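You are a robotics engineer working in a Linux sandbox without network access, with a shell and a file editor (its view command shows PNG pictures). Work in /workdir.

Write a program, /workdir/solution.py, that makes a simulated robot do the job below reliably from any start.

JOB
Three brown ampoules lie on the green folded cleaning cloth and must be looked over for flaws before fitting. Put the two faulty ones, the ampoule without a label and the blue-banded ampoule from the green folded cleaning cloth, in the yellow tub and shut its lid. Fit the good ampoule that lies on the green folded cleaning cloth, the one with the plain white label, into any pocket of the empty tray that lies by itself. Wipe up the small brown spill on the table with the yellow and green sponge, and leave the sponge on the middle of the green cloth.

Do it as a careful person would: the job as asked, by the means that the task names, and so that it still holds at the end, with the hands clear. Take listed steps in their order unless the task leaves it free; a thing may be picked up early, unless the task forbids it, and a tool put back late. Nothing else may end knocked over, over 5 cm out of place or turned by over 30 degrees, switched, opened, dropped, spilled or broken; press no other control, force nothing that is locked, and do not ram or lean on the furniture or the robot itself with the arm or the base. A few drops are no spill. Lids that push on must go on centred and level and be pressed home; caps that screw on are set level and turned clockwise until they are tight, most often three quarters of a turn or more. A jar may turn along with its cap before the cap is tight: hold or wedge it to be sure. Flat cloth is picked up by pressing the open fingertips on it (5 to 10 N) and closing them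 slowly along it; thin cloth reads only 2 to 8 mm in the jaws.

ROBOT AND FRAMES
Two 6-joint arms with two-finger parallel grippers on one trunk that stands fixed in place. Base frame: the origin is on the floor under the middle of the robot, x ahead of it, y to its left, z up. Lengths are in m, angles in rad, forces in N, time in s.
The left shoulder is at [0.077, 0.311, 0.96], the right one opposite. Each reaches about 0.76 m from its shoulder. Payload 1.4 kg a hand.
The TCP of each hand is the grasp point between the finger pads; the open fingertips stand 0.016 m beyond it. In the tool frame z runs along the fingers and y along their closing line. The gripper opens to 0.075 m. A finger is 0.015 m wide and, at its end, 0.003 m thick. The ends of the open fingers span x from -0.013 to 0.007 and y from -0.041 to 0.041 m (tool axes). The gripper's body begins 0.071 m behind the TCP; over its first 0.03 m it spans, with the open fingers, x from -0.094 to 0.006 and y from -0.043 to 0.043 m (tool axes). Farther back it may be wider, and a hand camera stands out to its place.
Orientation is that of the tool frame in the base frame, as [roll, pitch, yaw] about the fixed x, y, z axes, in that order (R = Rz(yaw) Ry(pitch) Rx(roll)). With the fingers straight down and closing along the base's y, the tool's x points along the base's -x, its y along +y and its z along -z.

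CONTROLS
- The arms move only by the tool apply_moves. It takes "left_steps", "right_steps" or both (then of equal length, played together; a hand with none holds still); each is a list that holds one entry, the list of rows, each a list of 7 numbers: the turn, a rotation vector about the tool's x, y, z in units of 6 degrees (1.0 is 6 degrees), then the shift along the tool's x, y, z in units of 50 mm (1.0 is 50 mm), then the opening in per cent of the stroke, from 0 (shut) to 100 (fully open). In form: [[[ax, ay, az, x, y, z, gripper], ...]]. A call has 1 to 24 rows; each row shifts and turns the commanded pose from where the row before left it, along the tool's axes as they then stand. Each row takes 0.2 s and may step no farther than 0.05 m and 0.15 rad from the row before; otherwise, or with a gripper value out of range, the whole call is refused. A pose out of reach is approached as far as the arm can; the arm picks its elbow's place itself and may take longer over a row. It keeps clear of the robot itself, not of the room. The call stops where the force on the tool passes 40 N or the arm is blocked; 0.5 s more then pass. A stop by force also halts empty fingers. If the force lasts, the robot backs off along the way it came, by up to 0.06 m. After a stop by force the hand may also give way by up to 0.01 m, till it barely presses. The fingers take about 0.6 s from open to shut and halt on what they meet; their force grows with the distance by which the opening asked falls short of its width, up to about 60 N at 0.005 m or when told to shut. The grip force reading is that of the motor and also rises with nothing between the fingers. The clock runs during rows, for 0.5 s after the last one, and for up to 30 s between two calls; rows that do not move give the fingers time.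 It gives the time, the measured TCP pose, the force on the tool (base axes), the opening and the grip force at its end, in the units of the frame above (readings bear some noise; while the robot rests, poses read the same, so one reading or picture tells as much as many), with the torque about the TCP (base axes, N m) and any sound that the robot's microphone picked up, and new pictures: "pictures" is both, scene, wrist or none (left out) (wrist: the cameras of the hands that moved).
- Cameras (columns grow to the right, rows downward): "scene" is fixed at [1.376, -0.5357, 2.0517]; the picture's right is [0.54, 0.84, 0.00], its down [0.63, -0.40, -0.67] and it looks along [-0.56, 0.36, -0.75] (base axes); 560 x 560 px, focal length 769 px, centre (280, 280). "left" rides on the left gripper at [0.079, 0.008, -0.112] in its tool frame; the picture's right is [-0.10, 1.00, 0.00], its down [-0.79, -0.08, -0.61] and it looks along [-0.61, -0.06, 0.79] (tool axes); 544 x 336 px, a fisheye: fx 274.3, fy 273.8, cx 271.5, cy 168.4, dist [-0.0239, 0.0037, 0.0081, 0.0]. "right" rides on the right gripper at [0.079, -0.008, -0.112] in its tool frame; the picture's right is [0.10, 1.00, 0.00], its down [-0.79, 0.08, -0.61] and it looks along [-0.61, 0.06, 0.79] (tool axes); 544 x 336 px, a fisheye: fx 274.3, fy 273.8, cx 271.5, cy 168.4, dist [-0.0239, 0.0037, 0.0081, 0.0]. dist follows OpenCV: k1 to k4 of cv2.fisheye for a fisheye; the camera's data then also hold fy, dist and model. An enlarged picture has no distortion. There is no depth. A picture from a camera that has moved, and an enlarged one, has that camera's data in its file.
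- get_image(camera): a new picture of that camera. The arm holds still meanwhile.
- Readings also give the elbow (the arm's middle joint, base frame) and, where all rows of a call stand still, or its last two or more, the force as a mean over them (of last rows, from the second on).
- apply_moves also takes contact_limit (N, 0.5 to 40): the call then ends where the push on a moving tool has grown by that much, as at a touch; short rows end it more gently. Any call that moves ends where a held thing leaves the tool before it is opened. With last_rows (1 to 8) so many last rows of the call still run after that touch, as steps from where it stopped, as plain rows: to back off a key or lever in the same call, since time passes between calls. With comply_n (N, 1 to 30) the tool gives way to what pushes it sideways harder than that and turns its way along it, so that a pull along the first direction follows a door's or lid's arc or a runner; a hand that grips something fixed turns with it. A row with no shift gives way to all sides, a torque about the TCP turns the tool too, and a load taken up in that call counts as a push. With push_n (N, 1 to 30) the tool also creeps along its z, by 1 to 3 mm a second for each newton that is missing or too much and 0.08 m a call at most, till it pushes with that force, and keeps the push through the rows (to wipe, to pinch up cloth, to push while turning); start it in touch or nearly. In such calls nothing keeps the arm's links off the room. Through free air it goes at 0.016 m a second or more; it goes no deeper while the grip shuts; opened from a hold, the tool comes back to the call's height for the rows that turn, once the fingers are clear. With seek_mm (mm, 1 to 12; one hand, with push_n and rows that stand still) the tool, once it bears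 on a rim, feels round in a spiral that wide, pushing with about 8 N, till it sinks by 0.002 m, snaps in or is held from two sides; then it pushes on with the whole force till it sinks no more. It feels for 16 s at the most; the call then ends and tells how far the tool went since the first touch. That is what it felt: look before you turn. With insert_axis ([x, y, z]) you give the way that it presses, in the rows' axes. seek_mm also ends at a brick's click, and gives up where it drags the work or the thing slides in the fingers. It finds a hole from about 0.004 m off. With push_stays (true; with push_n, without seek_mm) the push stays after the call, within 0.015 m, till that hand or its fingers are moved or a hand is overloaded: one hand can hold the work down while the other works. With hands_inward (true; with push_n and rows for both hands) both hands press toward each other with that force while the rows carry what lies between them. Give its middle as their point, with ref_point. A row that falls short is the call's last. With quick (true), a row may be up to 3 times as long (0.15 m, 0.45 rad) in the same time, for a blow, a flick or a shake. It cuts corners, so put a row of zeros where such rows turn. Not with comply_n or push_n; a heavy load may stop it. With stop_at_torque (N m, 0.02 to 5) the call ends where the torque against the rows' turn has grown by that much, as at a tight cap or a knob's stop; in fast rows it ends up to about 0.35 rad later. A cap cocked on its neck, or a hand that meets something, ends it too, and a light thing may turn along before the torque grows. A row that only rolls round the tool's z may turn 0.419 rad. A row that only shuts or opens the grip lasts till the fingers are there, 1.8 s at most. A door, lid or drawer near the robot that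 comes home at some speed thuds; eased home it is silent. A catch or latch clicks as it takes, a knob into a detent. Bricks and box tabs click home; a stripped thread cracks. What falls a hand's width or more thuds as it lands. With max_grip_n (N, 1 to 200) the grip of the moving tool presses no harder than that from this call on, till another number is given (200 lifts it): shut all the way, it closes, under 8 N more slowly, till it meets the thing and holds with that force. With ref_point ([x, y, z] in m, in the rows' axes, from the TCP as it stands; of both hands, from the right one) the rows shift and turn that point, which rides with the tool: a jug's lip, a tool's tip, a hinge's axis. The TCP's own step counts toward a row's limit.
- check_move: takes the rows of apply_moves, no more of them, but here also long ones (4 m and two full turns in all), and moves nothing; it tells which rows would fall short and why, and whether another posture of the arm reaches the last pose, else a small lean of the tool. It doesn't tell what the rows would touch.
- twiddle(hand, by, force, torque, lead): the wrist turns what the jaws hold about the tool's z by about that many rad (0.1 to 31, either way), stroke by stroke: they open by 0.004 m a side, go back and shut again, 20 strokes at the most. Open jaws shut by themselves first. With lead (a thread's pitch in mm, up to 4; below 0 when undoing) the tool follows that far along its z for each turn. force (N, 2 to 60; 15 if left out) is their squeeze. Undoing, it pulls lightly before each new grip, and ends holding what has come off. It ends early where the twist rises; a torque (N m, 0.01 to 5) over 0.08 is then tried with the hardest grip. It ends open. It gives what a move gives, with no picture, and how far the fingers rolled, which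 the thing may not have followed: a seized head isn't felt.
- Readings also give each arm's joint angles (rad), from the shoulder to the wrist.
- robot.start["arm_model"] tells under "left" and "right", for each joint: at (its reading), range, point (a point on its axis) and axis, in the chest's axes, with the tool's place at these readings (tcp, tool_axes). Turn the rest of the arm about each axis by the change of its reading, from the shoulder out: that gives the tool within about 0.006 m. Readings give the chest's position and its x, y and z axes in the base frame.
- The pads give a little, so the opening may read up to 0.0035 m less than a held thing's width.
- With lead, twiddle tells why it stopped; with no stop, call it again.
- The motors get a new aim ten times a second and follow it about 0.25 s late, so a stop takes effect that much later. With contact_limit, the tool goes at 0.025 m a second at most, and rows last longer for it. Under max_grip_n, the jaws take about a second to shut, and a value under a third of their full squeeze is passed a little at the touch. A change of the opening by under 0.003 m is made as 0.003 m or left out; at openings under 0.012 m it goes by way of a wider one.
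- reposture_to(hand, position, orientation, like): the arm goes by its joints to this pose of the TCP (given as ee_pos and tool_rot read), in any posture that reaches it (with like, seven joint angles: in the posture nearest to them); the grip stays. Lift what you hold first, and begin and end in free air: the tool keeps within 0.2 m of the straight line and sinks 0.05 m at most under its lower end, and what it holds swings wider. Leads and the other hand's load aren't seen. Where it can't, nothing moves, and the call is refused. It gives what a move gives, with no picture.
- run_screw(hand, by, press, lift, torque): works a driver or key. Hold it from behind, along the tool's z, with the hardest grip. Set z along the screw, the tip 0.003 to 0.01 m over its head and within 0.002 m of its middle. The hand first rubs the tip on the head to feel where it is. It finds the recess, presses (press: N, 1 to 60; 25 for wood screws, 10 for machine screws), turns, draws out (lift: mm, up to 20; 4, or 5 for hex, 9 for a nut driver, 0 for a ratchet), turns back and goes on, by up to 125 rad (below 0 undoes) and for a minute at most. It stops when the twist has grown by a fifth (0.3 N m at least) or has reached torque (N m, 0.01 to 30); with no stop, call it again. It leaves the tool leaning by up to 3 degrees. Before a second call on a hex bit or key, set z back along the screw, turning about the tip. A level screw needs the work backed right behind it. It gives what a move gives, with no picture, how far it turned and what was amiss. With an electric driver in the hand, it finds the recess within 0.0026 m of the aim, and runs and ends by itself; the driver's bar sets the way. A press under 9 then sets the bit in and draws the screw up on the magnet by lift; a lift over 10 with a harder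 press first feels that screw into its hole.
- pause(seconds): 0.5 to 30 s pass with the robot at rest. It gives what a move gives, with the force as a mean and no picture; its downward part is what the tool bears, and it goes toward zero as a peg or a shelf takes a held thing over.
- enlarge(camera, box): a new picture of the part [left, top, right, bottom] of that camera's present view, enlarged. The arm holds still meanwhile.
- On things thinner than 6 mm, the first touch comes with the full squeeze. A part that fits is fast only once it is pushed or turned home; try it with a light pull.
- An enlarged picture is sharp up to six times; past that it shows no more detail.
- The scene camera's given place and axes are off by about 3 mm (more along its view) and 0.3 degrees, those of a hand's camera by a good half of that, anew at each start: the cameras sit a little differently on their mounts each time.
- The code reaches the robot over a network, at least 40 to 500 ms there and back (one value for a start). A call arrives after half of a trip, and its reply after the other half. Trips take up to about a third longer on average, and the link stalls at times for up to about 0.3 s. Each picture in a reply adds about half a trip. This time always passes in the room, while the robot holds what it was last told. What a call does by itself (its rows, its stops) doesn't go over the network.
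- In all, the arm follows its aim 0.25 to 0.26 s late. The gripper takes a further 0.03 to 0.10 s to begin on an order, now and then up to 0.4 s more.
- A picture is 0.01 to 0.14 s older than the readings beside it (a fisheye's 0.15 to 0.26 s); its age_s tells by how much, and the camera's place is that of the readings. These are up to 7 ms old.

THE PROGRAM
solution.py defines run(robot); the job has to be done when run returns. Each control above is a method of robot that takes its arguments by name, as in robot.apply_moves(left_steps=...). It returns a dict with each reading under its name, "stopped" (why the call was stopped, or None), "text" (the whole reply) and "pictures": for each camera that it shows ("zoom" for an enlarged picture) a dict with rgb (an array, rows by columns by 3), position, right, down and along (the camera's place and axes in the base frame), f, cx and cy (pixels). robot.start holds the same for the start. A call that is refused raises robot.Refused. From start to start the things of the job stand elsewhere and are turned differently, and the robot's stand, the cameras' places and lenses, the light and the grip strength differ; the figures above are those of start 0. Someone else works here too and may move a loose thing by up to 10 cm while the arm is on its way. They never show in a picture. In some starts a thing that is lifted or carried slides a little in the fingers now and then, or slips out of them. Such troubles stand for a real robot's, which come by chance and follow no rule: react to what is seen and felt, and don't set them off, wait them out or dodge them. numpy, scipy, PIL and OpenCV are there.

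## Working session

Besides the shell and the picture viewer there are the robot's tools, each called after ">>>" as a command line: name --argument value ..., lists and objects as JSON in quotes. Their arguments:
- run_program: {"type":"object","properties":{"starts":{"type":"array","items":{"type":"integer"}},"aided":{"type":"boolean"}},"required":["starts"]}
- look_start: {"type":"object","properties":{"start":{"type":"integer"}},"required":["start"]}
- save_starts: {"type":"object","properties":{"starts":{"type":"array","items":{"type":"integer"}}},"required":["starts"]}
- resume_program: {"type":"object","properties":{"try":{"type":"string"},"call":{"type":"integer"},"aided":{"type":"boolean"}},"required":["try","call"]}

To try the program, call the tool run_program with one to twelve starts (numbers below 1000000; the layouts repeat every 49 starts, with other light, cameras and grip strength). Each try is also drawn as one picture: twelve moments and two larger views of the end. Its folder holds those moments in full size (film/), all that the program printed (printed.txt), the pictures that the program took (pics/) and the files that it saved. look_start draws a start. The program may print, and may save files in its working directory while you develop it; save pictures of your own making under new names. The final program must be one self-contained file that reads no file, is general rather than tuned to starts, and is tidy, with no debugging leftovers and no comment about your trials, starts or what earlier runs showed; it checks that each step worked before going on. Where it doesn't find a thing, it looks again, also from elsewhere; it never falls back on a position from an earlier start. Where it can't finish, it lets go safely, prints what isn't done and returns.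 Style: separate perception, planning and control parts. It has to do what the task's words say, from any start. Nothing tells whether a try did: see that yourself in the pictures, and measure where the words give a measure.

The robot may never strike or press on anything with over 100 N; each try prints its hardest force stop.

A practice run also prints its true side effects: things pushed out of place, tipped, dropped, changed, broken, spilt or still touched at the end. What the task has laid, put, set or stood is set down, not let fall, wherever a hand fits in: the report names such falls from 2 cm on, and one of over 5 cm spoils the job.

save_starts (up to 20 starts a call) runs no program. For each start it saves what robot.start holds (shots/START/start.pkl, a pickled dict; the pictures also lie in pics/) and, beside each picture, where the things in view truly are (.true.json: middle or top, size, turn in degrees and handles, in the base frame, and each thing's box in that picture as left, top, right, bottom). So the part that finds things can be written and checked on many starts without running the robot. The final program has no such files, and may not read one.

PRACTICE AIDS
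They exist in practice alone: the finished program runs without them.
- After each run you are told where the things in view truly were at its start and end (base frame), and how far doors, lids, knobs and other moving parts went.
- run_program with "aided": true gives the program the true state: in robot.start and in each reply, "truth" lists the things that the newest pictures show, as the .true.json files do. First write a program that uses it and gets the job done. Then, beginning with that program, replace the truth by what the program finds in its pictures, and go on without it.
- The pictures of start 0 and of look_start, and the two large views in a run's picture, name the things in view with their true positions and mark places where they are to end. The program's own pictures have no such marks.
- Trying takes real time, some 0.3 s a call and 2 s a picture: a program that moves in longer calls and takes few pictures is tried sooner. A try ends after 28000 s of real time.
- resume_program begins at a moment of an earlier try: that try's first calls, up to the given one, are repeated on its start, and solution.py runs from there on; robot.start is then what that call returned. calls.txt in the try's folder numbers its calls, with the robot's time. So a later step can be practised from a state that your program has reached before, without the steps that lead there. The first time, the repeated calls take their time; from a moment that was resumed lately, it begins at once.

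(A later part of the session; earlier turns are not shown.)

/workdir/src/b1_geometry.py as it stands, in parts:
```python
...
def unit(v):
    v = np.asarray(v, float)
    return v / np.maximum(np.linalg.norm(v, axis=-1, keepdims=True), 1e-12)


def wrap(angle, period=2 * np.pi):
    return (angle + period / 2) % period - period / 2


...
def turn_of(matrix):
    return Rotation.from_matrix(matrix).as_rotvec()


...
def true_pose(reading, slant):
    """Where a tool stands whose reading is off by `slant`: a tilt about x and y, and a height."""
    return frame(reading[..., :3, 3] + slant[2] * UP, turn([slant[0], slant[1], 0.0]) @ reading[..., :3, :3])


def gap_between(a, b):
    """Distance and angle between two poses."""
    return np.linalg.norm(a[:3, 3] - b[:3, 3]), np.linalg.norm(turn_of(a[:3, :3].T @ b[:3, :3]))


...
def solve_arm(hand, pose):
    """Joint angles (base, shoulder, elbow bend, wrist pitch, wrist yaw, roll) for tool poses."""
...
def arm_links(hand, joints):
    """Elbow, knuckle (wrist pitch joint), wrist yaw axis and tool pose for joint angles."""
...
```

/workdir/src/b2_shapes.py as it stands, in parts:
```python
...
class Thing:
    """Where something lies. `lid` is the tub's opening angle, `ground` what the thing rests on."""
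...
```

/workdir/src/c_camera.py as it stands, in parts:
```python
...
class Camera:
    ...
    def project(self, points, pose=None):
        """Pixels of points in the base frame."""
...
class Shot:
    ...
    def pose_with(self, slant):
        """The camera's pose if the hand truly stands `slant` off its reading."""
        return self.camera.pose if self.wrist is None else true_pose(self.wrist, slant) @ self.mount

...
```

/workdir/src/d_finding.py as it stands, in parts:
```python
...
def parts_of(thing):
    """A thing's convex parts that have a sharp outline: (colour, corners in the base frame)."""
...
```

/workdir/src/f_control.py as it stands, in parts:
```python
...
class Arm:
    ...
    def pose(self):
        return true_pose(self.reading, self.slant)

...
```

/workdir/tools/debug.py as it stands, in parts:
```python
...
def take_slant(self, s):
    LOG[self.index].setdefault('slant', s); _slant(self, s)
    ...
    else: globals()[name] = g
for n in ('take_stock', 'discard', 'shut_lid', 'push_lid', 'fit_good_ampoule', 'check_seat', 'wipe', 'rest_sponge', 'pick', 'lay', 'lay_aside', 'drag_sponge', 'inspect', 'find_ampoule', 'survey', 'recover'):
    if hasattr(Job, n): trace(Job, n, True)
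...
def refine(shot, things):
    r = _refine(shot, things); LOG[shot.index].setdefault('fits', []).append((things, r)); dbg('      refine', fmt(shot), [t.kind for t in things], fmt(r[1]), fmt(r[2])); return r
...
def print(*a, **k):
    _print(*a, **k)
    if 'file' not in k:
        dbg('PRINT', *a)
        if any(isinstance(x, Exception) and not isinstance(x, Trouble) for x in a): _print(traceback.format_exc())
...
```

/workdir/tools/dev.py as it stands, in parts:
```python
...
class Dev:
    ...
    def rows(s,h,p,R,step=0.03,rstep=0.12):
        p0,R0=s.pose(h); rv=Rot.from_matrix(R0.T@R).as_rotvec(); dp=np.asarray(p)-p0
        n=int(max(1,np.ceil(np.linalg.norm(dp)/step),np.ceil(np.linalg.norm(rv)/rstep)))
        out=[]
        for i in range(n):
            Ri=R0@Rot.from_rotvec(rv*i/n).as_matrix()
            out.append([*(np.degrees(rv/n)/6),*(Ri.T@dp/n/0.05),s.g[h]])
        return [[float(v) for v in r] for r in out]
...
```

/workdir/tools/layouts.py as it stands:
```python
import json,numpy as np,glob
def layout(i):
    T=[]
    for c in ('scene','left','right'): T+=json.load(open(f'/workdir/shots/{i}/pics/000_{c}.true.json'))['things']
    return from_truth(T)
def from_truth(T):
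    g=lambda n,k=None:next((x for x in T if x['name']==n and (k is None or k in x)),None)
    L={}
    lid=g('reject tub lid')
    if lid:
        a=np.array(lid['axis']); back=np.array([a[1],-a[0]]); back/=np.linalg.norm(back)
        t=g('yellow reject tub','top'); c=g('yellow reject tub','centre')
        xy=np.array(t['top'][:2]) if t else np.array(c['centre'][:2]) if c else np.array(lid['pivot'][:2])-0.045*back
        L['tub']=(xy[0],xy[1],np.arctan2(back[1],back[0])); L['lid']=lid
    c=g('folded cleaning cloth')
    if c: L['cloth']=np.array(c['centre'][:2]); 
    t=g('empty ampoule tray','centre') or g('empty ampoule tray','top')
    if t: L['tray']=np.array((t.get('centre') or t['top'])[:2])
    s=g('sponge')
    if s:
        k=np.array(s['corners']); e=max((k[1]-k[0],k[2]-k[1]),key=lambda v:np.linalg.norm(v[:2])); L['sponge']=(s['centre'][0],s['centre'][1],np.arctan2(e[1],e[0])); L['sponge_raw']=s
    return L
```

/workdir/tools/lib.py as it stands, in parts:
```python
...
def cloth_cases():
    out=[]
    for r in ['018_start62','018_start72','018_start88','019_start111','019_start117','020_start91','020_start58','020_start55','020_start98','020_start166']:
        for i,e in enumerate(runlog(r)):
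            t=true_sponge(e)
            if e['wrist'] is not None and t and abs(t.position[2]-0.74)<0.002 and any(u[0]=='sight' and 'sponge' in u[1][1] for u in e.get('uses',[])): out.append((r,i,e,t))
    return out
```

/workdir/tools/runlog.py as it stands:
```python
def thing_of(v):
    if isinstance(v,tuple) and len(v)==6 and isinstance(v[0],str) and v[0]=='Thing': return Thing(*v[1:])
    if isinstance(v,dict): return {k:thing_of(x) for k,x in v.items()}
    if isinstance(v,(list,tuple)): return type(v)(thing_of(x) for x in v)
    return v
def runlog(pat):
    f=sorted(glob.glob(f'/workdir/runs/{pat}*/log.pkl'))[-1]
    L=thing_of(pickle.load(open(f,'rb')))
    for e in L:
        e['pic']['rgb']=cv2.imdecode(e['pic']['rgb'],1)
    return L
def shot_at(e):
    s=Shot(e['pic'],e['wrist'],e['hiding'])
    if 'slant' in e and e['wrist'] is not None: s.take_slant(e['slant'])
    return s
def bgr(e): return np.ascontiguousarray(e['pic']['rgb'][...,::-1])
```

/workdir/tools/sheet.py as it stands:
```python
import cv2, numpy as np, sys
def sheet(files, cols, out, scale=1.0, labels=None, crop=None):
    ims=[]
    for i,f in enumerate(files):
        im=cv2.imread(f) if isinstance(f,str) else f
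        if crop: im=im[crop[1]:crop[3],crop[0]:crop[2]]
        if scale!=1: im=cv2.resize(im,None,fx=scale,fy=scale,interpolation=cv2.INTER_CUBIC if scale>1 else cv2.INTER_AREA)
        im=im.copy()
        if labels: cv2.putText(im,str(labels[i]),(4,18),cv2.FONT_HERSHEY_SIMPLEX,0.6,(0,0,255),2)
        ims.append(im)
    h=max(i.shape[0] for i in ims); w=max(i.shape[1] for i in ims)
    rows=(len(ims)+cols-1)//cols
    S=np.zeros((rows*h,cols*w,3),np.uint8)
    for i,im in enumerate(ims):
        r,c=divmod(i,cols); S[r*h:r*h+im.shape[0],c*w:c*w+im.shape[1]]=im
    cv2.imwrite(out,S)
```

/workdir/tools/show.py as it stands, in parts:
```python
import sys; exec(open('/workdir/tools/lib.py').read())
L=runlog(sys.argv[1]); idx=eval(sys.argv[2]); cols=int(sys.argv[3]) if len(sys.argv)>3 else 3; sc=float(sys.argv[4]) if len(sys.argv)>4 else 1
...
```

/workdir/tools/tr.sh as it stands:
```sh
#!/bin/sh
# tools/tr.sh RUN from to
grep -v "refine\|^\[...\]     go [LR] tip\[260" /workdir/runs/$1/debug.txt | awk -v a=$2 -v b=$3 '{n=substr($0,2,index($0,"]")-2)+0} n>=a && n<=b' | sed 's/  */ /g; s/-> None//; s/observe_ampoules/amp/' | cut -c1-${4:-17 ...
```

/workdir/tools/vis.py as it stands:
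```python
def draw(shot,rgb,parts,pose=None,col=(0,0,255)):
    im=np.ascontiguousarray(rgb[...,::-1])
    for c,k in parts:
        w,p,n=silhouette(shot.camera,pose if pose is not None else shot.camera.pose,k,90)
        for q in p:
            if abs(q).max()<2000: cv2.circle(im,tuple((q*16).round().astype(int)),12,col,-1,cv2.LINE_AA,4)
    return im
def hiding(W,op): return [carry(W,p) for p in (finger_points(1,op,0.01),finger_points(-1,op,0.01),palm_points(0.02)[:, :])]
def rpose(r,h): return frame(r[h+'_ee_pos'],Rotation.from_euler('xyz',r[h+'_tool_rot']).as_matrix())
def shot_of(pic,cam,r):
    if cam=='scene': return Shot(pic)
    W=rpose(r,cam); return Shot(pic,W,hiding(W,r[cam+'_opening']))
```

```bash
cd /workdir && cat > /tmp/o2.py <<'EOF'
exec(open('/workdir/tools/lib.py').read())
import os
def errs(r,upto=None):
    n=int(r.split('start')[1])
    L=thing_of(pickle.load(open(f'runs/{r}/log.pkl','rb')))
    lay=layout(n%49); rows=[]
    for i,e in enumerate(L[:upto]):
        if e['wrist'] is None: continue
        if e['tag'] in ('fit_good_ampoule',): break
        m=np.linalg.inv(e['wrist'])@np.append(e['pic']['position'],1)
        h='left' if m[1]>0 else 'right'
        for things,(fitted,q,sl) in e.get('fits',[]):
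            for t,qq in zip(fitted,q):
                if t.kind=='tray' and qq>0.8: true=Thing('tray',np.array([*lay['tray'],.72]),0.); t=replace(t,yaw=wrap(t.yaw,np.pi))
                elif t.kind=='tub' and qq>0.7: true=Thing('tub',np.array([*lay['tub'][:2],.72]),lay['tub'][2])
                else: continue
                W=true.pose@np.linalg.inv(t.pose)@true_pose(e['wrist'],sl)
                rows.append((h,i,t.kind,e['wrist'],W))
    return rows
if __name__=='__main__':
  for r in sys.argv[1:]:
    print(r)
    for h,i,k,R,W in sorted(errs(r),key=lambda x:x[0])[:24]:
        j=solve_arm(h,R)
        print(h[0],f'{i:3d}',k[:3],'q',np.round(j,1),'dp',((W-R)[:3,3]*1000).round().astype(int),'dr',(turn_of(W[:3,:3]@R[:3,:3].T)*1000).round().astype(int),'dq',((solve_arm(h,W)-j)*1000).round().astype(int))
EOF
python3 /tmp/o2.py 023_start188 023_start157 023_start172 018_start88
```

```text
023_start188
l   3 tub q [-0.5  0.2  1.4  1.2 -0.   0. ] dp [ 21 -11   3] dr [-6 20  2] dq [   5  106 -151   60  -15    1]
l   5 tra q [-0.7  0.6  1.5  0.6 -0.   0. ] dp [-8 -2  3] dr [-31 -12  24] dq [-11 -46  61 -45  -6 -37]
l   6 tra q [-0.3  0.6  1.4  0.8  0.  -0. ] dp [-7  1  5] dr [-34 -33  23] dq [  6 -69  84 -58 -19 -19]
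l  18 tra q [-0.8  0.3  1.5  1.1  0.1 -0.9] dp [-9 -4  2] dr [-39 -21  25] dq [-18 -55  61 -44 -11 -44]
l  24 tra q [-0.8  0.3  1.5  1.1  0.1 -0.9] dp [-8 -3  2] dr [-43 -18  24] dq [-11 -55  61 -45 -17 -36]
l  30 tra q [-0.8  0.3  1.5  1.1  0.1 -0.9] dp [-8 -2  2] dr [-46 -17  22] dq [ -9 -58  65 -48 -19 -32]
l  34 tra q [-0.3  0.6  1.3  0.8  0.  -0. ] dp [-6  2  5] dr [-34 -30  25] dq [ 10 -64  81 -55 -20 -17]
l  37 tra q [-0.3  0.6  1.3  0.8  0.  -0. ] dp [-7  2  5] dr [-33 -41  25] dq [  8 -77 100 -73 -17 -19]
l  40 tra q [-0.3  0.7  1.3  0.9  0.  -0. ] dp [-7  2  5] dr [-37 -48  24] dq [ 10 -85 115 -87 -19 -16]
l  43 tra q [-0.3  0.7  1.3  0.9  0.  -0. ] dp [-8  2  4] dr [-39 -57  23] dq [   7  -95  133 -104  -17  -17]
l  46 tra q [-0.3  0.7  1.3  0.9  0.  -0. ] dp [-9  2  4] dr [-41 -64  23] dq [   8 -105  150 -118  -17  -17]
l  49 tra q [-0.5  0.8  1.1  1.   0.  -0. ] dp [-10   1   4] dr [-42 -63  23] dq [  -2 -112  169 -131   -8  -25]
l  51 tra q [-0.8  0.7  1.2  0.8 -0.   0. ] dp [-8  1  0] dr [-49 -29  14] dq [  -6  -72  124 -108  -10  -22]
l  53 tra q [-0.9  0.8  1.3  0.5  0.4 -0.8] dp [-7 -4  2] dr [-44  -4  11] dq [ -9 -33  58 -51 -18 -28]
l  54 tra q [-0.9  0.8  1.3  0.5  0.4 -0.8] dp [-6 -4  1] dr [-43   9  11] dq [ -4 -25  39 -33 -29 -26]
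l  56 tra q [-0.9  0.8  1.4  0.4  0.4 -0.8] dp [-5 -3  1] dr [-44   9  11] dq [  0 -23  41 -36 -29 -24]
l  58 tra q [-0.9  0.9  1.4  0.4  0.4 -0.8] dp [-4 -3  1] dr [-45   9  17] dq [  0 -21  34 -31 -28 -29]
l  60 tra q [-0.9  0.8  1.4  0.4  0.4 -0.8] dp [-5 -6  1] dr [-45   9  14] dq [ -5 -17  25 -24 -28 -32]
l  62 tra q [-0.9  0.8  1.4  0.3  0.4 -0.8] dp [-8 -5  2] dr [-45   8  15] dq [ -9 -22  36 -28 -25 -38]
l  64 tra q [-0.9  0.8  1.4  0.4  0.4 -0.8] dp [-7 -6  1] dr [-44   8  20] dq [ -8 -17  29 -25 -24 -40]
l  66 tra q [-0.9  0.8  1.4  0.3  0.4 -0.8] dp [-6 -7  2] dr [-47   8  24] dq [ -8 -15  20 -18 -24 -45]
l  68 tra q [-0.9  0.8  1.4  0.4  0.4 -0.8] dp [ -6 -10   1] dr [-43  11  26] dq [-12  -2  -2  -2 -22 -52]
l  70 tra q [-0.4  0.3  1.5  0.9  0.1 -0. ] dp [-11  -8   4] dr [-39 -27  35] dq [-17 -64  68 -40 -19 -55]
l  76 tra q [-0.3  0.4  1.5  0.9  0.  -0. ] dp [-13  -7   3] dr [-38 -44  36] dq [-18 -87 100 -66 -16 -56]
023_start157
l   2 tra q [-0.8  0.9  1.   1.  -0.   0. ] dp [-1 -6  4] dr [ 21 -48   6] dq [-28  -5  -9  -2  53 -26]
l   3 tra q [-0.4  0.7  1.3  0.9 -0.   0. ] dp [-1 -1  5] dr [ 32 -62   1] dq [-25 -49  57 -51  57 -20]
l   7 tra q [-0.3  0.6  1.4  0.8 -0.1  0. ] dp [-3  2  5] dr [ 31 -78   0] dq [-21 -75  96 -85  55 -16]
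l  10 tra q [-0.3  0.7  1.3  0.9 -0.1  0. ] dp [-4  2  5] dr [ 29 -91  -1] dq [ -22  -92  123 -110   57  -16]
l  13 tra q [-0.3  0.7  1.3  0.9 -0.1  0. ] dp [-5  2  4] dr [  26 -101   -1] dq [ -22 -104  143 -128   57  -16]
l  16 tra q [-0.3  0.7  1.3  0.9 -0.1  0. ] dp [-5  1  4] dr [  27 -104   -2] dq [ -24 -108  152 -136   59  -19]
l  19 tra q [-0.4  0.8  1.1  1.  -0.1  0. ] dp [-5  0  4] dr [  22 -108   -3] dq [ -29 -110  161 -141   66  -21]
l  22 tra q [-0.4  0.7  1.3  0.9 -0.1  0. ] dp [-5  2  4] dr [  23 -108    0] dq [ -25 -110  156 -140   62  -21]
l  25 tra q [-0.4  0.7  1.3  0.9 -0.1  0. ] dp [-5  1  3] dr [  26 -109   -3] dq [ -28 -108  153 -138   65  -21]
l  28 tra q [-0.4  0.7  1.3  0.9 -0.1  0. ] dp [-5  1  4] dr [  26 -109   -2] dq [ -30 -108  153 -138   65  -23]
l  31 tra q [-0.4  0.7  1.3  0.9 -0.1  0. ] dp [-5  1  3] dr [  25 -108   -1] dq [ -29 -107  152 -136   64  -24]
l  34 tra q [-0.5  0.8  1.1  1.  -0.1  0. ] dp [-6 -1  4] dr [  23 -109   -2] dq [ -37 -105  154 -135   75  -29]
l  36 tra q [-0.8  0.8  0.8  1.2 -0.1  0. ] dp [-5 -7  1] dr [ 21 -88   2] dq [-48 -47  71 -70  84 -42]
l  38 tra q [-0.9  0.9  1.1  0.6  0.3 -0.9] dp [-4 -6  4] dr [ 10 -68   5] dq [-35 -19  33 -39  69 -23]
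l  39 tra q [-0.9  0.9  1.1  0.6  0.3 -0.9] dp [-2 -6  3] dr [  9 -50   5] dq [-27  -7   7 -17  52 -19]
l  41 tra q [-0.9  1.   1.1  0.5  0.3 -0.9] dp [ 0 -5  4] dr [  8 -51  11] dq [-23  -7   7 -18  53 -20]
l  43 tra q [-0.9  1.   1.1  0.5  0.3 -0.9] dp [ 0 -6  4] dr [  8 -51  15] dq [-24  -4  -1 -10  55 -26]
l  45 tra q [-0.9  0.9  1.1  0.6  0.3 -0.9] dp [ 0 -6  3] dr [ 10 -48  15] dq [-25   2  -9  -4  54 -26]
l  47 tra q [-0.5  0.4  1.4  1.  -0.   0. ] dp [-5 -3  4] dr [ 25 -78   5] dq [-39 -69  79 -68  63 -38]
l  53 tra q [-0.4  0.5  1.2  1.1 -0.1  0. ] dp [-7 -2  4] dr [ 26 -89   5] dq [-37 -94 119 -96  64 -35]
l  55 tra q [-0.6  0.4  1.3  1.2  0.1 -0.9] dp [-6 -3  3] dr [ 17 -84   4] dq [-47 -69  78 -62  66 -45]
l  68 tra q [-0.4  0.6  1.1  1.2 -0.   0. ] dp [-10  -2   2] dr [  21 -100    2] dq [ -41 -114  157 -124   66  -39]
l  70 tra q [-0.6  0.4  1.2  1.2  0.1 -0.9] dp [-7 -3  2] dr [ 14 -88   2] dq [-47 -75  92 -74  68 -44]
l  72 tra q [-0.4  0.7  1.2  0.7 -0.  -0.1] dp [-2 -1  6] dr [ 27 -62  14] dq [-22 -56  75 -66  56 -23]
023_start172
l   4 tra q [-0.6  0.8  1.1  0.9 -0.  -0. ] dp [ 4 11 -1] dr [32 36 60] dq [ 26  38 -58  68   9 -34]
l   5 tra q [-0.2  0.7  1.3  0.8 -0.   0. ] dp [-1  5  2] dr [47 34 77] dq [ -2  29 -57  71  49 -73]
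l  13 tra q [-0.2  0.6  1.3  0.8 -0.   0. ] dp [0 4 3] dr [42 52 75] dq [ -2  46 -88 100  45 -71]
l  23 tra q [-0.3  0.7  1.3  0.8 -0.  -0. ] dp [1 6 2] dr [50 48 80] dq [  3  52 -97 106  46 -70]
l  25 tra q [-0.7  0.7  1.2  0.8 -0.   0. ] dp [4 9 1] dr [54 55 72] dq [  22   62 -110  124   17  -47]
l  27 tra q [-0.7  0.7  1.5  0.2  0.3 -0.6] dp [ 9 11 -7] dr [34 18 71] dq [ 21  43 -57  62  33 -40]
l  28 tra q [-0.7  0.7  1.5  0.2  0.3 -0.6] dp [10 11 -7] dr [31 23 68] dq [ 25  45 -62  66  26 -37]
l  30 tra q [-0.8  0.7  1.6  0.1  0.4 -0.6] dp [10 11 -8] dr [30 26 67] dq [ 26  47 -66  71  22 -36]
l  32 tra q [-0.8  0.8  1.6  0.1  0.3 -0.6] dp [10 11 -8] dr [28 26 66] dq [ 27  45 -66  72  21 -36]
l  34 tra q [-0.8  0.7  1.5  0.2  0.3 -0.6] dp [10 11 -8] dr [29 29 67] dq [ 27  49 -67  71  20 -37]
l  36 tra q [-0.3  0.4  1.4  1.  -0.   0. ] dp [-2  3  2] dr [49 31 77] dq [ -7  26 -43  59  50 -78]
l  40 tra q [-0.2  0.5  1.4  0.9 -0.   0. ] dp [-4  4  2] dr [41 29 81] dq [ -3  14 -29  51  46 -79]
l  46 tra q [-0.2  0.5  1.2  1.  -0.   0. ] dp [-2  3  3] dr [38 30 78] dq [ -2  20 -40  55  43 -75]
r   3 tra q [ 0.7  0.9  0.9  1.  -0.   0. ] dp [-2 -3  0] dr [30  6 -8] dq [-12 -34  59 -40  27   0]
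r  20 tub q [ 0.4  0.5  0.9  1.  -0.  -0. ] dp [-6 -7  5] dr [ 48 -13  17] dq [-27 -68  88 -51  54 -23]
r  20 tub q [ 0.4  0.5  0.9  1.  -0.  -0. ] dp [-6 -7  5] dr [ 48 -13  17] dq [-27 -67  86 -50  54 -22]
r  20 tub q [ 0.4  0.5  0.9  1.  -0.  -0. ] dp [-6 -7  5] dr [ 48 -13  17] dq [-27 -67  86 -50  54 -22]
r  21 tub q [ 0.4  0.7  0.9  0.8 -0.  -0. ] dp [-1 -5  4] dr [32  4 20] dq [-21 -24  27 -14  47 -21]
r  21 tub q [ 0.4  0.7  0.9  0.8 -0.  -0. ] dp [ 0 -6  4] dr [36  5 22] dq [-24 -25  29 -15  53 -23]
r  21 tub q [ 0.4  0.7  0.9  0.8 -0.  -0. ] dp [ 0 -6  4] dr [36  5 22] dq [-24 -25  29 -15  53 -23]
r  22 tub q [ 0.4  0.9  0.6  1.  -0.  -0. ] dp [-1 -5  2] dr [37  3 13] dq [-20 -36  58 -34  46 -16]
r  22 tub q [ 0.4  0.9  0.6  1.  -0.  -0. ] dp [6 5 6] dr [-7 34  9] dq [   1  155 -320  199   11   -4]
r  22 tub q [ 0.4  0.9  0.6  1.  -0.  -0. ] dp [-1 -5  2] dr [37  3 13] dq [-20 -36  58 -34  46 -16]
r  37 tub q [ 0.1  0.8  0.9  0.9 -0.  -0. ] dp [ 1 -8  0] dr [ 54 -12  13] dq [-37 -21  37 -34  66 -30]
018_start88
l   1 tra q [-0.4  0.4  1.7  0.7 -0.  -0. ] dp [-9 12  2] dr [ 6 -4 26] dq [ 20 -49  63 -16   8  -5]
l   3 tra q [-0.9  0.5  1.4  0.9 -0.   0. ] dp [-3 17 -3] dr [39 11 25] dq [ 17 -18  41  13  18  -6]
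l   5 tra q [-0.9  0.7  1.5  0.4  0.3 -0.9] dp [ 0 16 -6] dr [42 31 17] dq [23 11  0 40 -1  5]
l   6 tra q [-0.9  0.7  1.5  0.4  0.3 -0.9] dp [ 2 16 -6] dr [42 48 17] dq [ 31  20 -19  57 -16  11]
l   8 tra q [-0.9  0.7  1.6  0.3  0.3 -0.9] dp [ 3 17 -7] dr [41 47 15] dq [ 34  19 -14  51 -18  15]
l  10 tra q [-0.9  0.7  1.6  0.3  0.3 -0.9] dp [ 2 17 -7] dr [42 48 16] dq [ 34  20 -13  51 -18  14]
l  12 tra q [-0.9  0.7  1.6  0.3  0.3 -0.9] dp [ 3 16 -7] dr [41 46 19] dq [ 33  20 -17  55 -15  10]
l  14 tra q [-1.   0.7  1.6  0.3  0.3 -0.9] dp [11 17 -7] dr [43 46 19] dq [ 51  31 -37  57 -20  29]
l  16 tra q [-1.   0.7  1.6  0.3  0.4 -0.9] dp [19 17 -7] dr [44 45 -5] dq [ 68  40 -51  50 -32  70]
l  18 tra q [-1.   0.7  1.6  0.3  0.4 -0.9] dp [21 18 -7] dr [44 44 -8] dq [ 73  42 -54  47 -33  80]
l  20 tra q [-1.   0.7  1.6  0.3  0.4 -0.9] dp [22 17 -7] dr [44 44 -6] dq [ 73  46 -61  52 -32  77]
l  22 tra q [-1.   0.6  1.6  0.4  0.3 -0.9] dp [20 14 -8] dr [ 44  48 -10] dq [ 66  52 -67  55 -35  73]
r  24 tra q [0.3 0.4 1.5 0.9 0.  0. ] dp [ 9 -7 -1] dr [ 43  34 -15] dq [-49  48 -62  38  53 -28]
r  25 tra q [ 0.3  0.3  1.9  0.7 -0.   0. ] dp [ 8 -4 -3] dr [ 48  39 -29] dq [-55  50 -50  23  58 -24]
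r  30 tra q [ 0.5  0.3  1.8  0.8 -0.   0. ] dp [ 8 -6 -6] dr [ 43   6 -18] dq [-52  17   1 -31  43 -33]
r  31 tra q [ 0.5  0.3  2.   0.4 -0.2  0.5] dp [10 -7 -7] dr [43  4  3] dq [-58  24   6 -53  55 -48]
r  33 tra q [ 0.1  0.2  1.9  0.7 -0.   0. ] dp [ 6 -1 -7] dr [ 65 -25 -10] dq [-42   5  19 -57  63 -31]
r  34 tra q [ 0.1  0.2  2.1  0.3 -0.1  0.1] dp [ 8 -3 -6] dr [ 59 -11   3] dq [-50  30  -3 -48  70 -35]
r  36 tra q [ 0.3  0.2  1.7  0.9 -0.1  0. ] dp [ 3 -5 -7] dr [ 56   6 -15] dq [-49   6  21 -38  59 -28]
r  39 tra q [ 0.1  0.2  1.9  0.8 -0.   0. ] dp [ 6 -1 -7] dr [ 67 -28 -16] dq [-44   5  20 -57  66 -27]
r  40 tra q [ 0.1  0.2  2.1  0.3 -0.1  0. ] dp [ 8 -3 -7] dr [ 63 -13   2] dq [-52  31  -4 -46  75 -34]
r  42 tra q [ 0.3  0.2  1.7  0.9 -0.1  0. ] dp [ 4 -5 -7] dr [ 57   3 -15] dq [-48   6  19 -40  58 -29]
r  45 tra q [ 0.1  0.2  1.9  0.7 -0.   0. ] dp [ 6  0 -6] dr [ 66 -27 -10] dq [-39   7  17 -54  65 -26]
r  46 tra q [ 0.1  0.2  2.1  0.3 -0.1  0.1] dp [ 8 -3 -6] dr [ 62 -13   2] dq [-50  31  -5 -46  73 -33]
```

```bash
cd /workdir && sed -i 's/for h,i,k,R,W in sorted(errs(r),key=lambda x:x\[0\])\[:24\]:/for h,i,k,R,W in [x for x in errs(r) if x[0]=="right"][:12]:/' /tmp/o2.py && python3 /tmp/o2.py 023_start188 023_start157 023_start181 022_start166 022_start91 022_start98; tools/tr.sh 023_start157 0 60
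```

```text
023_start188
r   4 tra q [0.7 0.4 1.4 0.9 0.  0. ] dp [ -5 -27  -3] dr [-54  65 -41] dq [-51   6  12  67  -1 -11]
r  13 tub q [0.4 0.6 1.  0.9 0.  0. ] dp [-10 -20  -5] dr [-10 119 -39] dq [-45  46 -70 137  36   7]
r  14 tra q [ 0.9  0.9  1.1  0.8 -0.1 -0.1] dp [  4 -37   3] dr [-38 103  -5] dq [-78 -19  21  88  66 -65]
r  20 tra q [ 0.9  0.9  1.1  0.8 -0.1  0.3] dp [  2 -30   0] dr [-78  79 -37] dq [-49  22 -35 122  13 -11]
r  26 tra q [ 0.9  0.8  1.1  0.7 -0.  -0.1] dp [  3 -32  -1] dr [-76  88 -34] dq [-57  24 -39 130  22 -20]
r  32 tra q [ 0.9  0.8  1.1  0.7 -0.1  0.3] dp [  2 -30  -1] dr [-81  83 -40] dq [-50  27 -44 131  13  -8]
r  72 tra q [ 0.3  0.2  2.   0.5 -0.   0. ] dp [ -8 -25   2] dr [-25 127 -38] dq [-76  55 -82 156  15 -36]
r  78 tra q [ 0.4  0.2  1.9  0.5 -0.1  0. ] dp [ -6 -27   2] dr [-29 136 -37] dq [-85  61 -91 166  23 -45]
023_start157
r   1 tra q [0.6 0.4 1.7 0.5 0.  0. ] dp [ -2 -20  -3] dr [-30  73  -9] dq [-52  28 -28  78  21 -40]
r   5 tub q [0.3 0.8 0.6 1.2 0.  0. ] dp [-11 -13   1] dr [-3 91  0] dq [ -28   53 -105  140   31  -20]
r  49 tra q [ 0.2  0.2  2.   0.5 -0.1  0. ] dp [-7 -8  2] dr [  2  95 -13] dq [-32  47 -68 114  21 -15]
023_start181
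r   1 tra q [0.7 0.2 1.8 0.8 0.  0. ] dp [ 0 -6 -2] dr [ 4  3 25] dq [-16 -12  22  -9  10 -40]
r   5 tub q [0.5 0.7 0.8 1.2 0.  0. ] dp [-4 -4  4] dr [-1  4 30] dq [ -4 -23  22   5   9 -33]
022_start166
r   2 tra q [ 0.1  0.2  1.5  1.1  0.  -0. ] dp [-3 -4  3] dr [ 13 -55 -67] dq [-18 -65  58 -49  -2  49]
r   3 tra q [ 0.7  0.9  0.9  1.  -0.   0. ] dp [-10   5   4] dr [ 14 -49 -78] dq [ 27 -66 103 -80 -39 101]
r  47 tra q [ 0.1  0.8  0.9  1.  -0.   0. ] dp [-3 -9  1] dr [ 32 -49 -63] dq [-30 -73 120 -98  20  38]
r  48 tra q [ 0.4  0.6  1.5  0.8 -0.   0. ] dp [-5 -2  2] dr [ 18 -62 -63] dq [ -2 -77 108 -95 -11  60]
022_start91
r   1 tra q [ 0.5  0.7  1.3  0.8 -0.   0. ] dp [-4  2  7] dr [ 46  -7 -40] dq [ -9 -46  48 -32  32  36]
r  11 tra q [ 0.8  1.1  0.8  1.1 -0.1  0.5] dp [-6  5  4] dr [ 51 -26 -45] dq [   6  -78  129 -101   18   51]
r  19 tub q [ 0.3  0.8  0.7  1.  -0.1 -0. ] dp [-1  0  6] dr [ 47   1 -44] dq [-13 -15   2   4  29  48]
r  19 tub q [ 0.3  0.8  0.7  1.  -0.1 -0. ] dp [-1  0  6] dr [ 47   1 -44] dq [-13 -15   2   4  29  48]
r  43 tub q [ 0.1  0.9  0.7  1.1 -0.1  0. ] dp [-1 -3  1] dr [ 56 -16 -28] dq [-26 -34  58 -42  53  15]
r  44 tra q [ 0.1  0.4  1.6  0.7 -0.1  0. ] dp [-3 -4  3] dr [ 45 -45 -35] dq [-33 -58  67 -59  39   7]
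022_start98
r   2 tra q [0.2 0.2 1.5 1.1 0.  0. ] dp [-7 -5  2] dr [-17  -7  -4] dq [ -4 -33  29  -1 -18  -2]
r   3 tra q [ 0.6  0.8  1.1  0.9 -0.   0. ] dp [ 1 -7  3] dr [-25  13   0] dq [ -8   9 -26  42 -12 -10]
r  16 tub q [ 0.2  0.4  1.1  1.1  0.3 -0.7] dp [-3 -9  4] dr [-9 22  2] dq [-18   9 -35  55   1 -21]
r  16 tub q [ 0.2  0.4  1.1  1.1  0.3 -0.7] dp [-3 -8  4] dr [-10  21   2] dq [-17   8 -34  55   0 -21]
r  16 tub q [ 0.2  0.4  1.1  1.1  0.3 -0.7] dp [-3 -9  4] dr [-9 22  2] dq [-18   9 -35  55   1 -21]
r  17 tub q [ 0.4  0.6  0.9  1.   0.  -0. ] dp [ 4 -1  4] dr [-44  42  -6] dq [   4   86 -163  134  -24    2]
r  17 tub q [ 0.4  0.6  0.9  1.   0.  -0. ] dp [ 4 -1  4] dr [-44  42  -6] dq [   4   86 -163  134  -24    2]
r  18 tub q [ 0.4  0.8  0.6  1.3 -0.   0. ] dp [-1 -4  2] dr [-24  20   1] dq [ -2  29 -61  60 -13  -6]
r  18 tub q [ 0.4  0.8  0.6  1.3 -0.   0. ] dp [10  8  3] dr [-68  61   3] dq [  18  327 -621  378  -38    7]
r  20 tub q [ 0.2  0.5  0.8  1.3  0.2 -0.7] dp [-1 -4  3] dr [-28  24   0] dq [  0  35 -69  65 -20  -5]
r  20 tub q [ 0.2  0.5  0.8  1.3  0.2 -0.7] dp [-1 -4  3] dr [-26  25  -3] dq [ -1  34 -71  69 -20  -3]
r  20 tub q [ 0.2  0.5  0.8  1.3  0.2 -0.7] dp [-1 -4  3] dr [-28  24   0] dq [  0  35 -69  65 -20  -5]
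[ 0] > take_stock 
[ 1] sight #0 -> {cloth[449, 120, 720] y0} 
[ 1] sight #0 -> {tub[591, -123, 720] y133 lid119} 
[ 1] sight #0 -> {tray[390, -79, 720] y0} 
[ 1] sight #0 -> {sponge[551, -298, 720] y76} 
[ 1] sight #0 -> {spill[389, -249, 720] y0} 
[ 2] > inspect R tray
[ 3] go R tip[350, -106, 811] t13  [-3.3, 1.2, -2.3]
[ 5] sight #1 -> {tray[391, -60, 720] y1, sponge[552, -277, 720] y75} 
[ 5] > inspect L tray
[ 7] go L tip[366, -32, 815] t7  [-0.7, -1.4, -1.3]
[ 9] sight #2 -> {tray[391, -74, 720] y-0} 
[ 9] PRINT done: find the things
[ 9] > discard bare
[ 9] > find_ampoule bare
[ 10] go L tip[424, 131, 818] t7  [0.2, 1.4, -1.3]
[ 12] sight #3 -> {cloth[439, 121, 720] y0, tray[391, -79, 720] y-0} 
[ 13] amp #4 bare -> True {ampoule[447, 124, 745] y-0, ampoule[447, 68, 745] y-0, ampoule[447, 175, 745] y-0}
[ 13] > inspect R tub False
[ 15] go R tip[517, -148, 940] t13  [4.3, 3.3, 1.2]
[ 17] sight #5 -> {tub[602, -112, 720] y133 lid122} 
[ 17] > pick R bare
[ 18] grip R 0.032  0.0321
[ 19] go R tip[416, 175, 794] t42  [0.8, 3.7, 0.9]
[ 21] amp #6 bare -> False {ampoule[462, 140, 745] y2, ampoule[447, 68, 745] y-0, ampoule[447, 175, 745] y-0}
[ 21] PRINT trouble: the ampoule is no longer where it was
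[ 21] > recover 
[ 22] > discard bare
[ 22] > find_ampoule bare
[ 25] go L tip[421, 183, 818] t7  [-2.1, 0.2, -1.8]
[ 27] sight #7 -> {cloth[442, 120, 720] y0, tray[393, -81, 720] y-0} 
[ 28] amp #8 bare -> True {ampoule[450, 121, 745] y-2, ampoule[447, 68, 745] y-0, ampoule[450, 172, 745] y-1}
[ 28] > pick R bare
[ 30] grip R 0.032  0.0321
[ 32] go R tip[419, 172, 794] t42  [1.1, 0.9, 2.1]
[ 34] amp #9 bare -> False {ampoule[450, 121, 745] y-2, ampoule[447, 68, 745] y-0, ampoule[450, 172, 745] y-1}
[ 34] PRINT trouble: the ampoule is no longer where it was
[ 34] > recover 
[ 35] > discard bare
[ 35] > find_ampoule bare
[ 38] go L tip[425, 180, 818] t7  [-3.2, 0.6, -2.2]
[ 40] sight #10 -> {cloth[444, 119, 720] y0, tray[394, -82, 720] y0} 
[ 41] amp #11 bare -> True {ampoule[450, 121, 745] y-2, ampoule[447, 68, 745] y-0, ampoule[451, 172, 745] y-1}
[ 41] > pick R bare
[ 43] grip R 0.032  0.0321
[ 45] go R tip[420, 172, 794] t42  [0.9, 2.9, 4.2]
[ 47] amp #12 bare -> False {ampoule[450, 121, 745] y-2, ampoule[447, 68, 745] y-0, ampoule[451, 172, 745] y-1}
[ 47] PRINT trouble: the ampoule is no longer where it was
[ 47] > recover 
[ 48] > discard bare
[ 48] > find_ampoule bare
[ 51] go L tip[425, 180, 818] t7  [-2.9, -0.6, -3.3]
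[ 53] sight #13 -> {cloth[446, 118, 720] y0, tray[395, -82, 720] y0} 
[ 54] amp #14 bare -> True {ampoule[451, 121, 745] y-2, ampoule[447, 68, 745] y-0, ampoule[451, 171, 745] y-1}
[ 54] > pick R bare
[ 56] grip R 0.032  0.0321
[ 58] go R tip[420, 172, 794] t42  [-0.3, 0.0, 1.5]
[ 60] amp #15 bare -> False {ampoule[451, 121, 745] y-2, ampoule[447, 68, 745] y-0, ampoule[451, 171, 745] y-1}
[ 60] PRINT trouble: the ampoule is no longer where it was
[ 60] > recover 
```

```bash
cd /workdir && cat > /tmp/o3.py <<'EOF'
exec(open('/workdir/tools/lib.py').read())
import os
out=[]
for r in sorted(os.listdir('runs')):
    if int(r[:3])<16 or not os.path.exists(f'runs/{r}/log.pkl'): continue
    n=int(r.split('start')[1]); L=runlog(r); lay=layout(n%49); last=[]
    nudged=False
    for i,e in enumerate(L):
        if e['wrist'] is None: continue
        m=np.linalg.inv(e['wrist'])@np.append(e['pic']['position'],1)
        h='left' if m[1]>0 else 'right'
        for things,(fitted,q,sl) in e.get('fits',[])[:1]:
            for t,qq in zip(fitted,q):
                if not (t.kind=='tray' and qq>0.8 or t.kind=='tub' and qq>0.7): continue
                if any(k==t.kind and gap_between(w,e['wrist'])[0]<0.03 and gap_between(w,e['wrist'])[1]<0.2 for k,w in last): continue
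                last.append((t.kind,e['wrist']))
                tl=dict(lay)
                if e['truth']:
                    try: tl.update(from_truth(e['truth']))
                    except Exception: pass
                    if np.linalg.norm(tl['tray']-lay['tray'])>0.003: 
                        if t.kind=='tray': continue
                elif e['tag'] in ('wipe','rest_sponge') or any(x['tag']=='wipe' for x in L[:i]): continue
                if t.kind=='tray': true=Thing('tray',np.array([*lay['tray'],.72]),0.); t=replace(t,yaw=wrap(t.yaw,np.pi))
                else: true=Thing('tub',np.array([*tl['tub'][:2],.72]),tl['tub'][2])
                s=shot_at(e); sl2=sl
                for _ in range(3):
                    s.take_slant(sl2); (t,),(q2,),sl2=refine(s,[t])
                W=true.pose@np.linalg.inv(t.pose)@true_pose(e['wrist'],sl2)
                lens=s.pose_with(sl2); d=t.position-lens[:3,3]
                out.append(dict(run=r,h=h,i=i,kind=t.kind,R=e['wrist'],W=W,q=q2,dist=np.linalg.norm(d),off=np.degrees(np.arccos(unit(d)@lens[:3,2])),steep=np.degrees(np.arccos(-unit(d)[2])),tag=e['tag'],zoom=e['pic'].get('model')!='fisheye'))
    print(r,len(out),flush=True)
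pickle.dump(out,open('/tmp/errs.pkl','wb'))
EOF
time python3 /tmp/o3.py | tail -3
```

```text
023_start172 207
023_start181 231
023_start188 246
real	0m38.930s
user	0m38.410s
sys	0m0.464s
```

```bash
cd /workdir && cat > /tmp/o4.py <<'EOF'
exec(open('/workdir/tools/lib.py').read())
D=pickle.load(open('/tmp/errs.pkl','rb'))
import collections
G=collections.defaultdict(list)
for d in D: G[(int(d['run'].split('start')[1]),d['h'])].append(d)
def err(W,P): return np.r_[(W-P)[:3,3],turn_of(W[:3,:3]@P[:3,:3].T)]
S=np.array([.003,.003,.002,.012,.012,.012])
allr=[];allc=[];offs=[]
for key,ds in sorted(G.items()):
    h=key[1]
    good=[d for d in ds if d['off']<32 and d['dist']<0.36 or d['kind']=='tub' and d['off']<32 and d['dist']<.45]
    if len(good)<2: continue
    def res(o,ds=good): return np.concatenate([err(d['W'],arm_links(h,solve_arm(h,d['R'])+o)[3])/S for d in ds]+[o/0.08])
    o=optimize.least_squares(res,np.zeros(6),loss='soft_l1').x
    r=res(o)[:-6].reshape(-1,6)*S*1000
    raw=np.array([err(d['W'],d['R']) for d in good])*1000
    c=raw-np.median(raw,axis=0)
    print(key,len(good),'off',(o*1000).round().astype(int),'rms',np.sqrt((r**2).mean(0)).round().astype(int),'const',np.sqrt((c**2).mean(0)).round().astype(int))
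    allr+=list(r);allc+=list(c);offs.append(o)
    for d in ds: d['res']=err(d['W'],arm_links(h,solve_arm(h,d['R'])+o)[3])*1000; d['good']=any(d is g for g in good)
print(np.sqrt((np.array(allr)**2).mean(0)),np.sqrt((np.array(allc)**2).mean(0)))
offs=np.array(offs)*1000; print(offs.mean(0),offs.std(0)); print(np.corrcoef(offs.T).round(2))
print('others')
for d in D:
    if 'res' in d and (np.abs(d['res'][3:5]).max()>30): print(d['run'],d['h'][0],d['i'],d['kind'],d['tag'][:8],d['good'],f"q{d['q']:.2f} d{d['dist']:.2f} off{d['off']:.0f} st{d['steep']:.0f}",d['res'].round().astype(int))
EOF
python3 /tmp/o4.py
```

```text
(39, 'left') 3 off [ 25   9 -16  64   3   0] rms [1 3 3 4 6 5] const [3 3 4 7 8 5]
(49, 'left') 4 off [-12 -32  53 -40  12   8] rms [1 1 1 3 7 4] const [0 0 0 3 6 2]
(49, 'right') 3 off [  7  -1  -9  22 -26  11] rms [ 2  1  1  4 13  2] const [ 2  2  0  3 15  1]
(55, 'left') 6 off [-15 -23  35 -39  23  11] rms [1 3 3 7 9 9] const [1 2 2 5 9 5]
(55, 'right') 3 off [ -6 -37  43 -17   1   8] rms [ 3  5  1 17 12 18] const [ 2  4  1 16 10 18]
(58, 'left') 3 off [-19 -30  40 -43  10 -47] rms [2 2 2 2 8 3] const [ 2  2  1 11  9  5]
(62, 'left') 2 off [-27 -35  52 -63  12 -26] rms [1 1 1 3 7 4] const [1 0 1 3 6 4]
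(72, 'left') 2 off [-37 -43  66 -75  23 -52] rms [1 0 1 6 5 3] const [0 1 1 5 2 3]
(88, 'left') 2 off [ 21  16 -18  64   6  -5] rms [0 0 1 7 3 5] const [0 1 3 6 1 5]
(91, 'left') 6 off [  9  -2   0  39   6 -56] rms [1 2 2 8 6 6] const [ 3  1  2 20 19  9]
(91, 'right') 4 off [-13 -59  91 -71  35  27] rms [ 4  6  2 22 16  6] const [ 3  6  1 22  5 11]
(93, 'left') 7 off [ 18   4 -19  46 -10  10] rms [ 0  1  2  7 13  7] const [ 2  2  2 10 13  7]
(93, 'right') 3 off [  7 -30  37 -18 -26 -53] rms [2 1 1 9 3 2] const [2 1 0 4 2 2]
(98, 'left') 5 off [-10 -42  70 -45  11   4] rms [ 1  2  2  4 15  4] const [ 1  1  1  2 13  3]
(98, 'right') 8 off [  3  18 -41  46 -23   3] rms [ 2  4  1 15 13  5] const [ 2  3  1 16 14  6]
(111, 'left') 5 off [-14 -36  50 -51   7 -18] rms [ 2  3  2  4 11  2] const [ 1  2  2  7 13  3]
(111, 'right') 3 off [  9   9 -20  32 -44  53] rms [ 3  3  1  8 18  5] const [ 2  4  1  5 25 10]
(117, 'left') 4 off [ -9 -15  18   3  45 -30] rms [1 0 2 3 8 5] const [1 0 2 9 5 3]
(157, 'left') 7 off [-35 -34  47 -47  66 -29] rms [ 3  2  2 10 24  4] const [ 2  2  1  7 18  5]
(157, 'right') 2 off [-38  29 -55 113  28 -23] rms [ 2  4  2 18  5 10] const [ 5  1  0 27  0 11]
(158, 'left') 2 off [11 -3  5 17 -3  0] rms [0 0 1 3 7 5] const [1 1 2 2 6 6]
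(158, 'right') 3 off [ 12 -19  27 -22 -20 -16] rms [ 2  3  1  8 14  6] const [ 2  4  1  3 11  9]
(165, 'left') 3 off [-25 -38  59 -57  19  15] rms [ 1  2  1  4 11  3] const [ 1  1  1  4 11  1]
(165, 'right') 4 off [ -8  25 -52  72 -10  17] rms [ 2  4  2 21 15  7] const [ 2  4  1 20 14  7]
(166, 'left') 5 off [ -8 -15  22   3  36 -26] rms [2 2 1 3 7 5] const [ 2  1  1 11 11  2]
(166, 'right') 5 off [  16  -96  144 -122  -32   81] rms [3 2 2 7 7 3] const [ 1  2  1  5 11  3]
(172, 'left') 2 off [ 24  47 -78  90  22 -42] rms [ 1  2  2  3 21  1] const [ 2  1  4 11 23  0]
(172, 'right') 4 off [-21 -22  28 -20  40 -17] rms [ 3  4  3 16 19  6] const [ 3  3  3 20 21 11]
(181, 'left') 4 off [  3  15 -25  45  34 -25] rms [3 3 2 9 9 5] const [ 3  3  2 12 13  5]
(181, 'right') 7 off [ 25 -23  22   9  -5   2] rms [5 5 0 7 9 4] const [5 4 1 8 8 4]
(188, 'left') 2 off [ -9 -35  56 -47 -15 -30] rms [ 1  1  1  2 11  4] const [0 1 0 3 8 5]
(188, 'right') 4 off [-51  29 -49 133  12  -8] rms [ 2  9  2 13 12 13] const [ 5  9  1 11 20 12]
[ 2.3252  3.2503  1.8192  9.9407 12.3675  6.1001] [ 2.4039  3.0142  1.7233 11.6029 12.9826  6.8158]
[ -5.3182 -14.6851  18.2567   0.6416   7.4863  -7.9332] [19.6597 29.601  47.2613 58.5941 24.3711 29.5358]
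[[ 1.    0.16 -0.17  0.16 -0.53  0.24]
 [ 0.16  1.   -0.99  0.95 -0.02 -0.23]
 [-0.17 -0.99  1.   -0.95  0.05  0.22]
 [ 0.16  0.95 -0.95  1.   -0.05 -0.14]
 [-0.53 -0.02  0.05 -0.05  1.   -0.42]
 [ 0.24 -0.23  0.22 -0.14 -0.42  1.  ]]
others
016_start39 l 3 tray find_amp False q0.97 d0.35 off40 st51 [ -1   1   2 -11 -53   1]
018_start49 l 6 tray find_amp False q0.98 d0.33 off39 st49 [ -4   4   5 -19 -34   2]
018_start62 l 1 tray find_amp False q0.98 d0.34 off37 st52 [ -4   5   5 -24 -44  -2]
018_start72 l 1 tray find_amp False q0.99 d0.34 off40 st52 [ -3   9   7 -18 -44   1]
018_start88 l 1 tray find_amp False q0.99 d0.34 off36 st50 [ -2   1   3 -18 -56   1]
019_start111 l 37 tray inspect False q1.00 d0.35 off33 st50 [ -4   2   4 -11 -37   3]
019_start117 l 1 tray find_amp False q0.97 d0.32 off45 st48 [ -3   1   2 -24 -42  -3]
019_start49 l 6 tray find_amp False q0.97 d0.33 off39 st49 [ -3   4   5 -19 -33   1]
019_start49 r 33 tray inspect False q0.98 d0.29 off50 st42 [ 5 -2  1  1 34  1]
020_start166 l 3 tray find_amp False q1.00 d0.31 off41 st45 [ -2   2   3 -14 -33   3]
020_start166 l 146 tray inspect False q0.98 d0.36 off42 st48 [ -5  -1   2 -16 -51   2]
020_start166 l 148 tray pick False q0.93 d0.32 off50 st54 [ -4   1   2 -15 -53   4]
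020_start91 l 1 tray find_amp False q1.00 d0.34 off40 st50 [  0   1   3  -1 -31   3]
020_start91 r 14 tub inspect True q0.68 d0.37 off23 st42 [ -7 -11   0  43  -6   5]
020_start93 l 1 tray find_amp False q0.95 d0.34 off41 st51 [ -2   1   0 -12 -49   1]
020_start98 r 2 tray survey False q0.99 d0.46 off28 st42 [ -8  -1  -3   4 -31  -4]
020_start98 l 35 tray inspect False q0.99 d0.36 off33 st52 [ -2   2   4 -13 -34   1]
020_start98 l 37 tray pick False q0.99 d0.34 off35 st57 [  0   2   4  -9 -30   1]
020_start98 l 39 tray inspect False q0.97 d0.38 off33 st54 [ -2   1   4 -12 -36  -1]
020_start98 l 40 tray pick False q0.93 d0.32 off32 st57 [ -1   5   3 -12 -44  -1]
021_start98 r 2 tray survey False q0.99 d0.46 off28 st42 [ -8  -1  -3   4 -31  -4]
022_start166 r 47 tray inspect False q0.93 d0.39 off58 st50 [  0 -14  -3  37  24   8]
022_start91 l 42 tray inspect False q0.99 d0.38 off28 st43 [ -4  -2   2   1 -31   2]
022_start91 l 48 tray inspect False q1.00 d0.40 off34 st43 [ -4  -1   2  -5 -40   5]
022_start93 l 3 tray find_amp False q0.95 d0.35 off40 st51 [ -1  -1   0  -9 -42  -2]
022_start93 r 31 tub inspect False q0.71 d0.36 off51 st52 [ 4  1 -3 -4 30 16]
022_start93 l 37 tray inspect False q0.99 d0.39 off34 st43 [ -4   1   0  -7 -34   6]
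022_start98 r 2 tray survey False q0.99 d0.46 off28 st42 [ -8  -2  -3   5 -31  -3]
023_start157 l 7 tray find_amp False q0.98 d0.38 off43 st56 [ -3   5   3 -24 -53  -2]
023_start157 l 34 tray find_amp True q0.95 d0.32 off30 st48 [ -5   3   2 -20 -56  -3]
023_start157 l 47 tray inspect False q0.99 d0.39 off27 st46 [ -8  -1   3 -14 -43   4]
023_start157 l 68 tray inspect False q0.99 d0.40 off30 st42 [-10   0   3 -17 -47   5]
023_start157 l 72 tray pick False q0.99 d0.32 off51 st52 [ 5  6  2 -8 38  3]
023_start158 l 3 tray find_amp False q0.98 d0.32 off38 st47 [ -1  -1   4 -11 -33  -1]
023_start158 l 41 tray inspect False q0.99 d0.38 off36 st42 [ -5  -2   3 -17 -37  15]
023_start165 r 15 tub inspect True q0.87 d0.36 off22 st37 [  4   7   2 -38  27   4]
023_start165 l 30 tray inspect False q0.99 d0.38 off30 st45 [ -7   2   4 -16 -36   8]
023_start165 l 36 tray inspect False q0.99 d0.38 off35 st42 [-10   6   4 -19 -46  12]
023_start172 r 21 tub inspect True q0.75 d0.35 off24 st41 [  4   6   5 -27  34   9]
023_start181 l 77 tray inspect False q1.00 d0.40 off24 st47 [-12   6   1   0 -33   5]
023_start181 l 78 tray inspect False q1.00 d0.37 off31 st50 [-11   5   2  -4 -33  -1]
023_start188 l 3 tub survey False q0.74 d0.54 off8 st50 [ 26  -7   7  18  41 -10]
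023_start188 l 6 tray find_amp False q0.96 d0.33 off38 st51 [ -4   7   4 -17 -48   1]
023_start188 l 49 tray find_amp False q0.98 d0.30 off32 st44 [ -4   7   4 -14 -44   3]
023_start188 l 70 tray inspect False q0.99 d0.38 off30 st45 [ -9  -3   5 -11 -32  17]
023_start188 l 82 tray inspect False q0.99 d0.39 off34 st43 [-10   0   5 -15 -40  16]
023_start188 l 83 tray inspect False q0.99 d0.37 off31 st40 [-10   0   5 -14 -37  19]
```

```bash
cd /workdir && cat > /tmp/o5.py <<'EOF'
exec(open('/workdir/tools/lib.py').read())
D=pickle.load(open('/tmp/errs.pkl','rb'))
# pairs in one run and arm: a steep and a flat view of the tray
import collections
G=collections.defaultdict(list)
for d in D:
    if d['kind']=='tray' and d['h']=='left': G[d['run']].append(d)
cases=[]
for r,ds in G.items():
    st=[d for d in ds if d['steep']<34 and not d['zoom']]; fl=[d for d in ds if d['steep']>44]
    if st and fl:
        L=runlog(r); cases.append((r,[(d,L[d['i']]) for d in (st[0],fl[0])]))
pickle.dump([(r,[(d,{k:v for k,v in e.items() if k in('pic','wrist','hiding')},[(t.position,t.yaw,sl) for _,(f,q,sl) in e['fits'][:1] for t in f if t.kind=='tray'][0]) for d,e in p]) for r,p in cases],open('/tmp/pairs.pkl','wb'))
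print(len(cases),[(round(p[0][0]['steep']),round(p[1][0]['steep'])) for r,p in cases])
ims=[]
for r,p in cases[:3]:
    d,e=p[1]; s=shot_at(e); things,(f,q,sl)=e['fits'][0]; t=[t for t in f if t.kind=='tray'][0]
    px=s.camera.project(parts_of(t)[0][1],s.pose_with(sl)); lo=np.maximum(px.min(0)-8,0).astype(int); hi=(px.max(0)+8).astype(int)
    ims.append(cv2.resize(bgr(e)[lo[1]:hi[1],lo[0]:hi[0]],None,fx=5,fy=5,interpolation=cv2.INTER_CUBIC))
sheet(ims,3,'/tmp/v.png',1,['']*3)
EOF
python3 /tmp/o5.py
```

```text
20 [(31, 49), (33, 52), (33, 52), (30, 50), (31, 50), (32, 48), (32, 49), (33, 45), (31, 50), (33, 49), (33, 50), (32, 51), (32, 48), (31, 47), (32, 50), (32, 51), (30, 51), (32, 47), (29, 46), (31, 51)]
```

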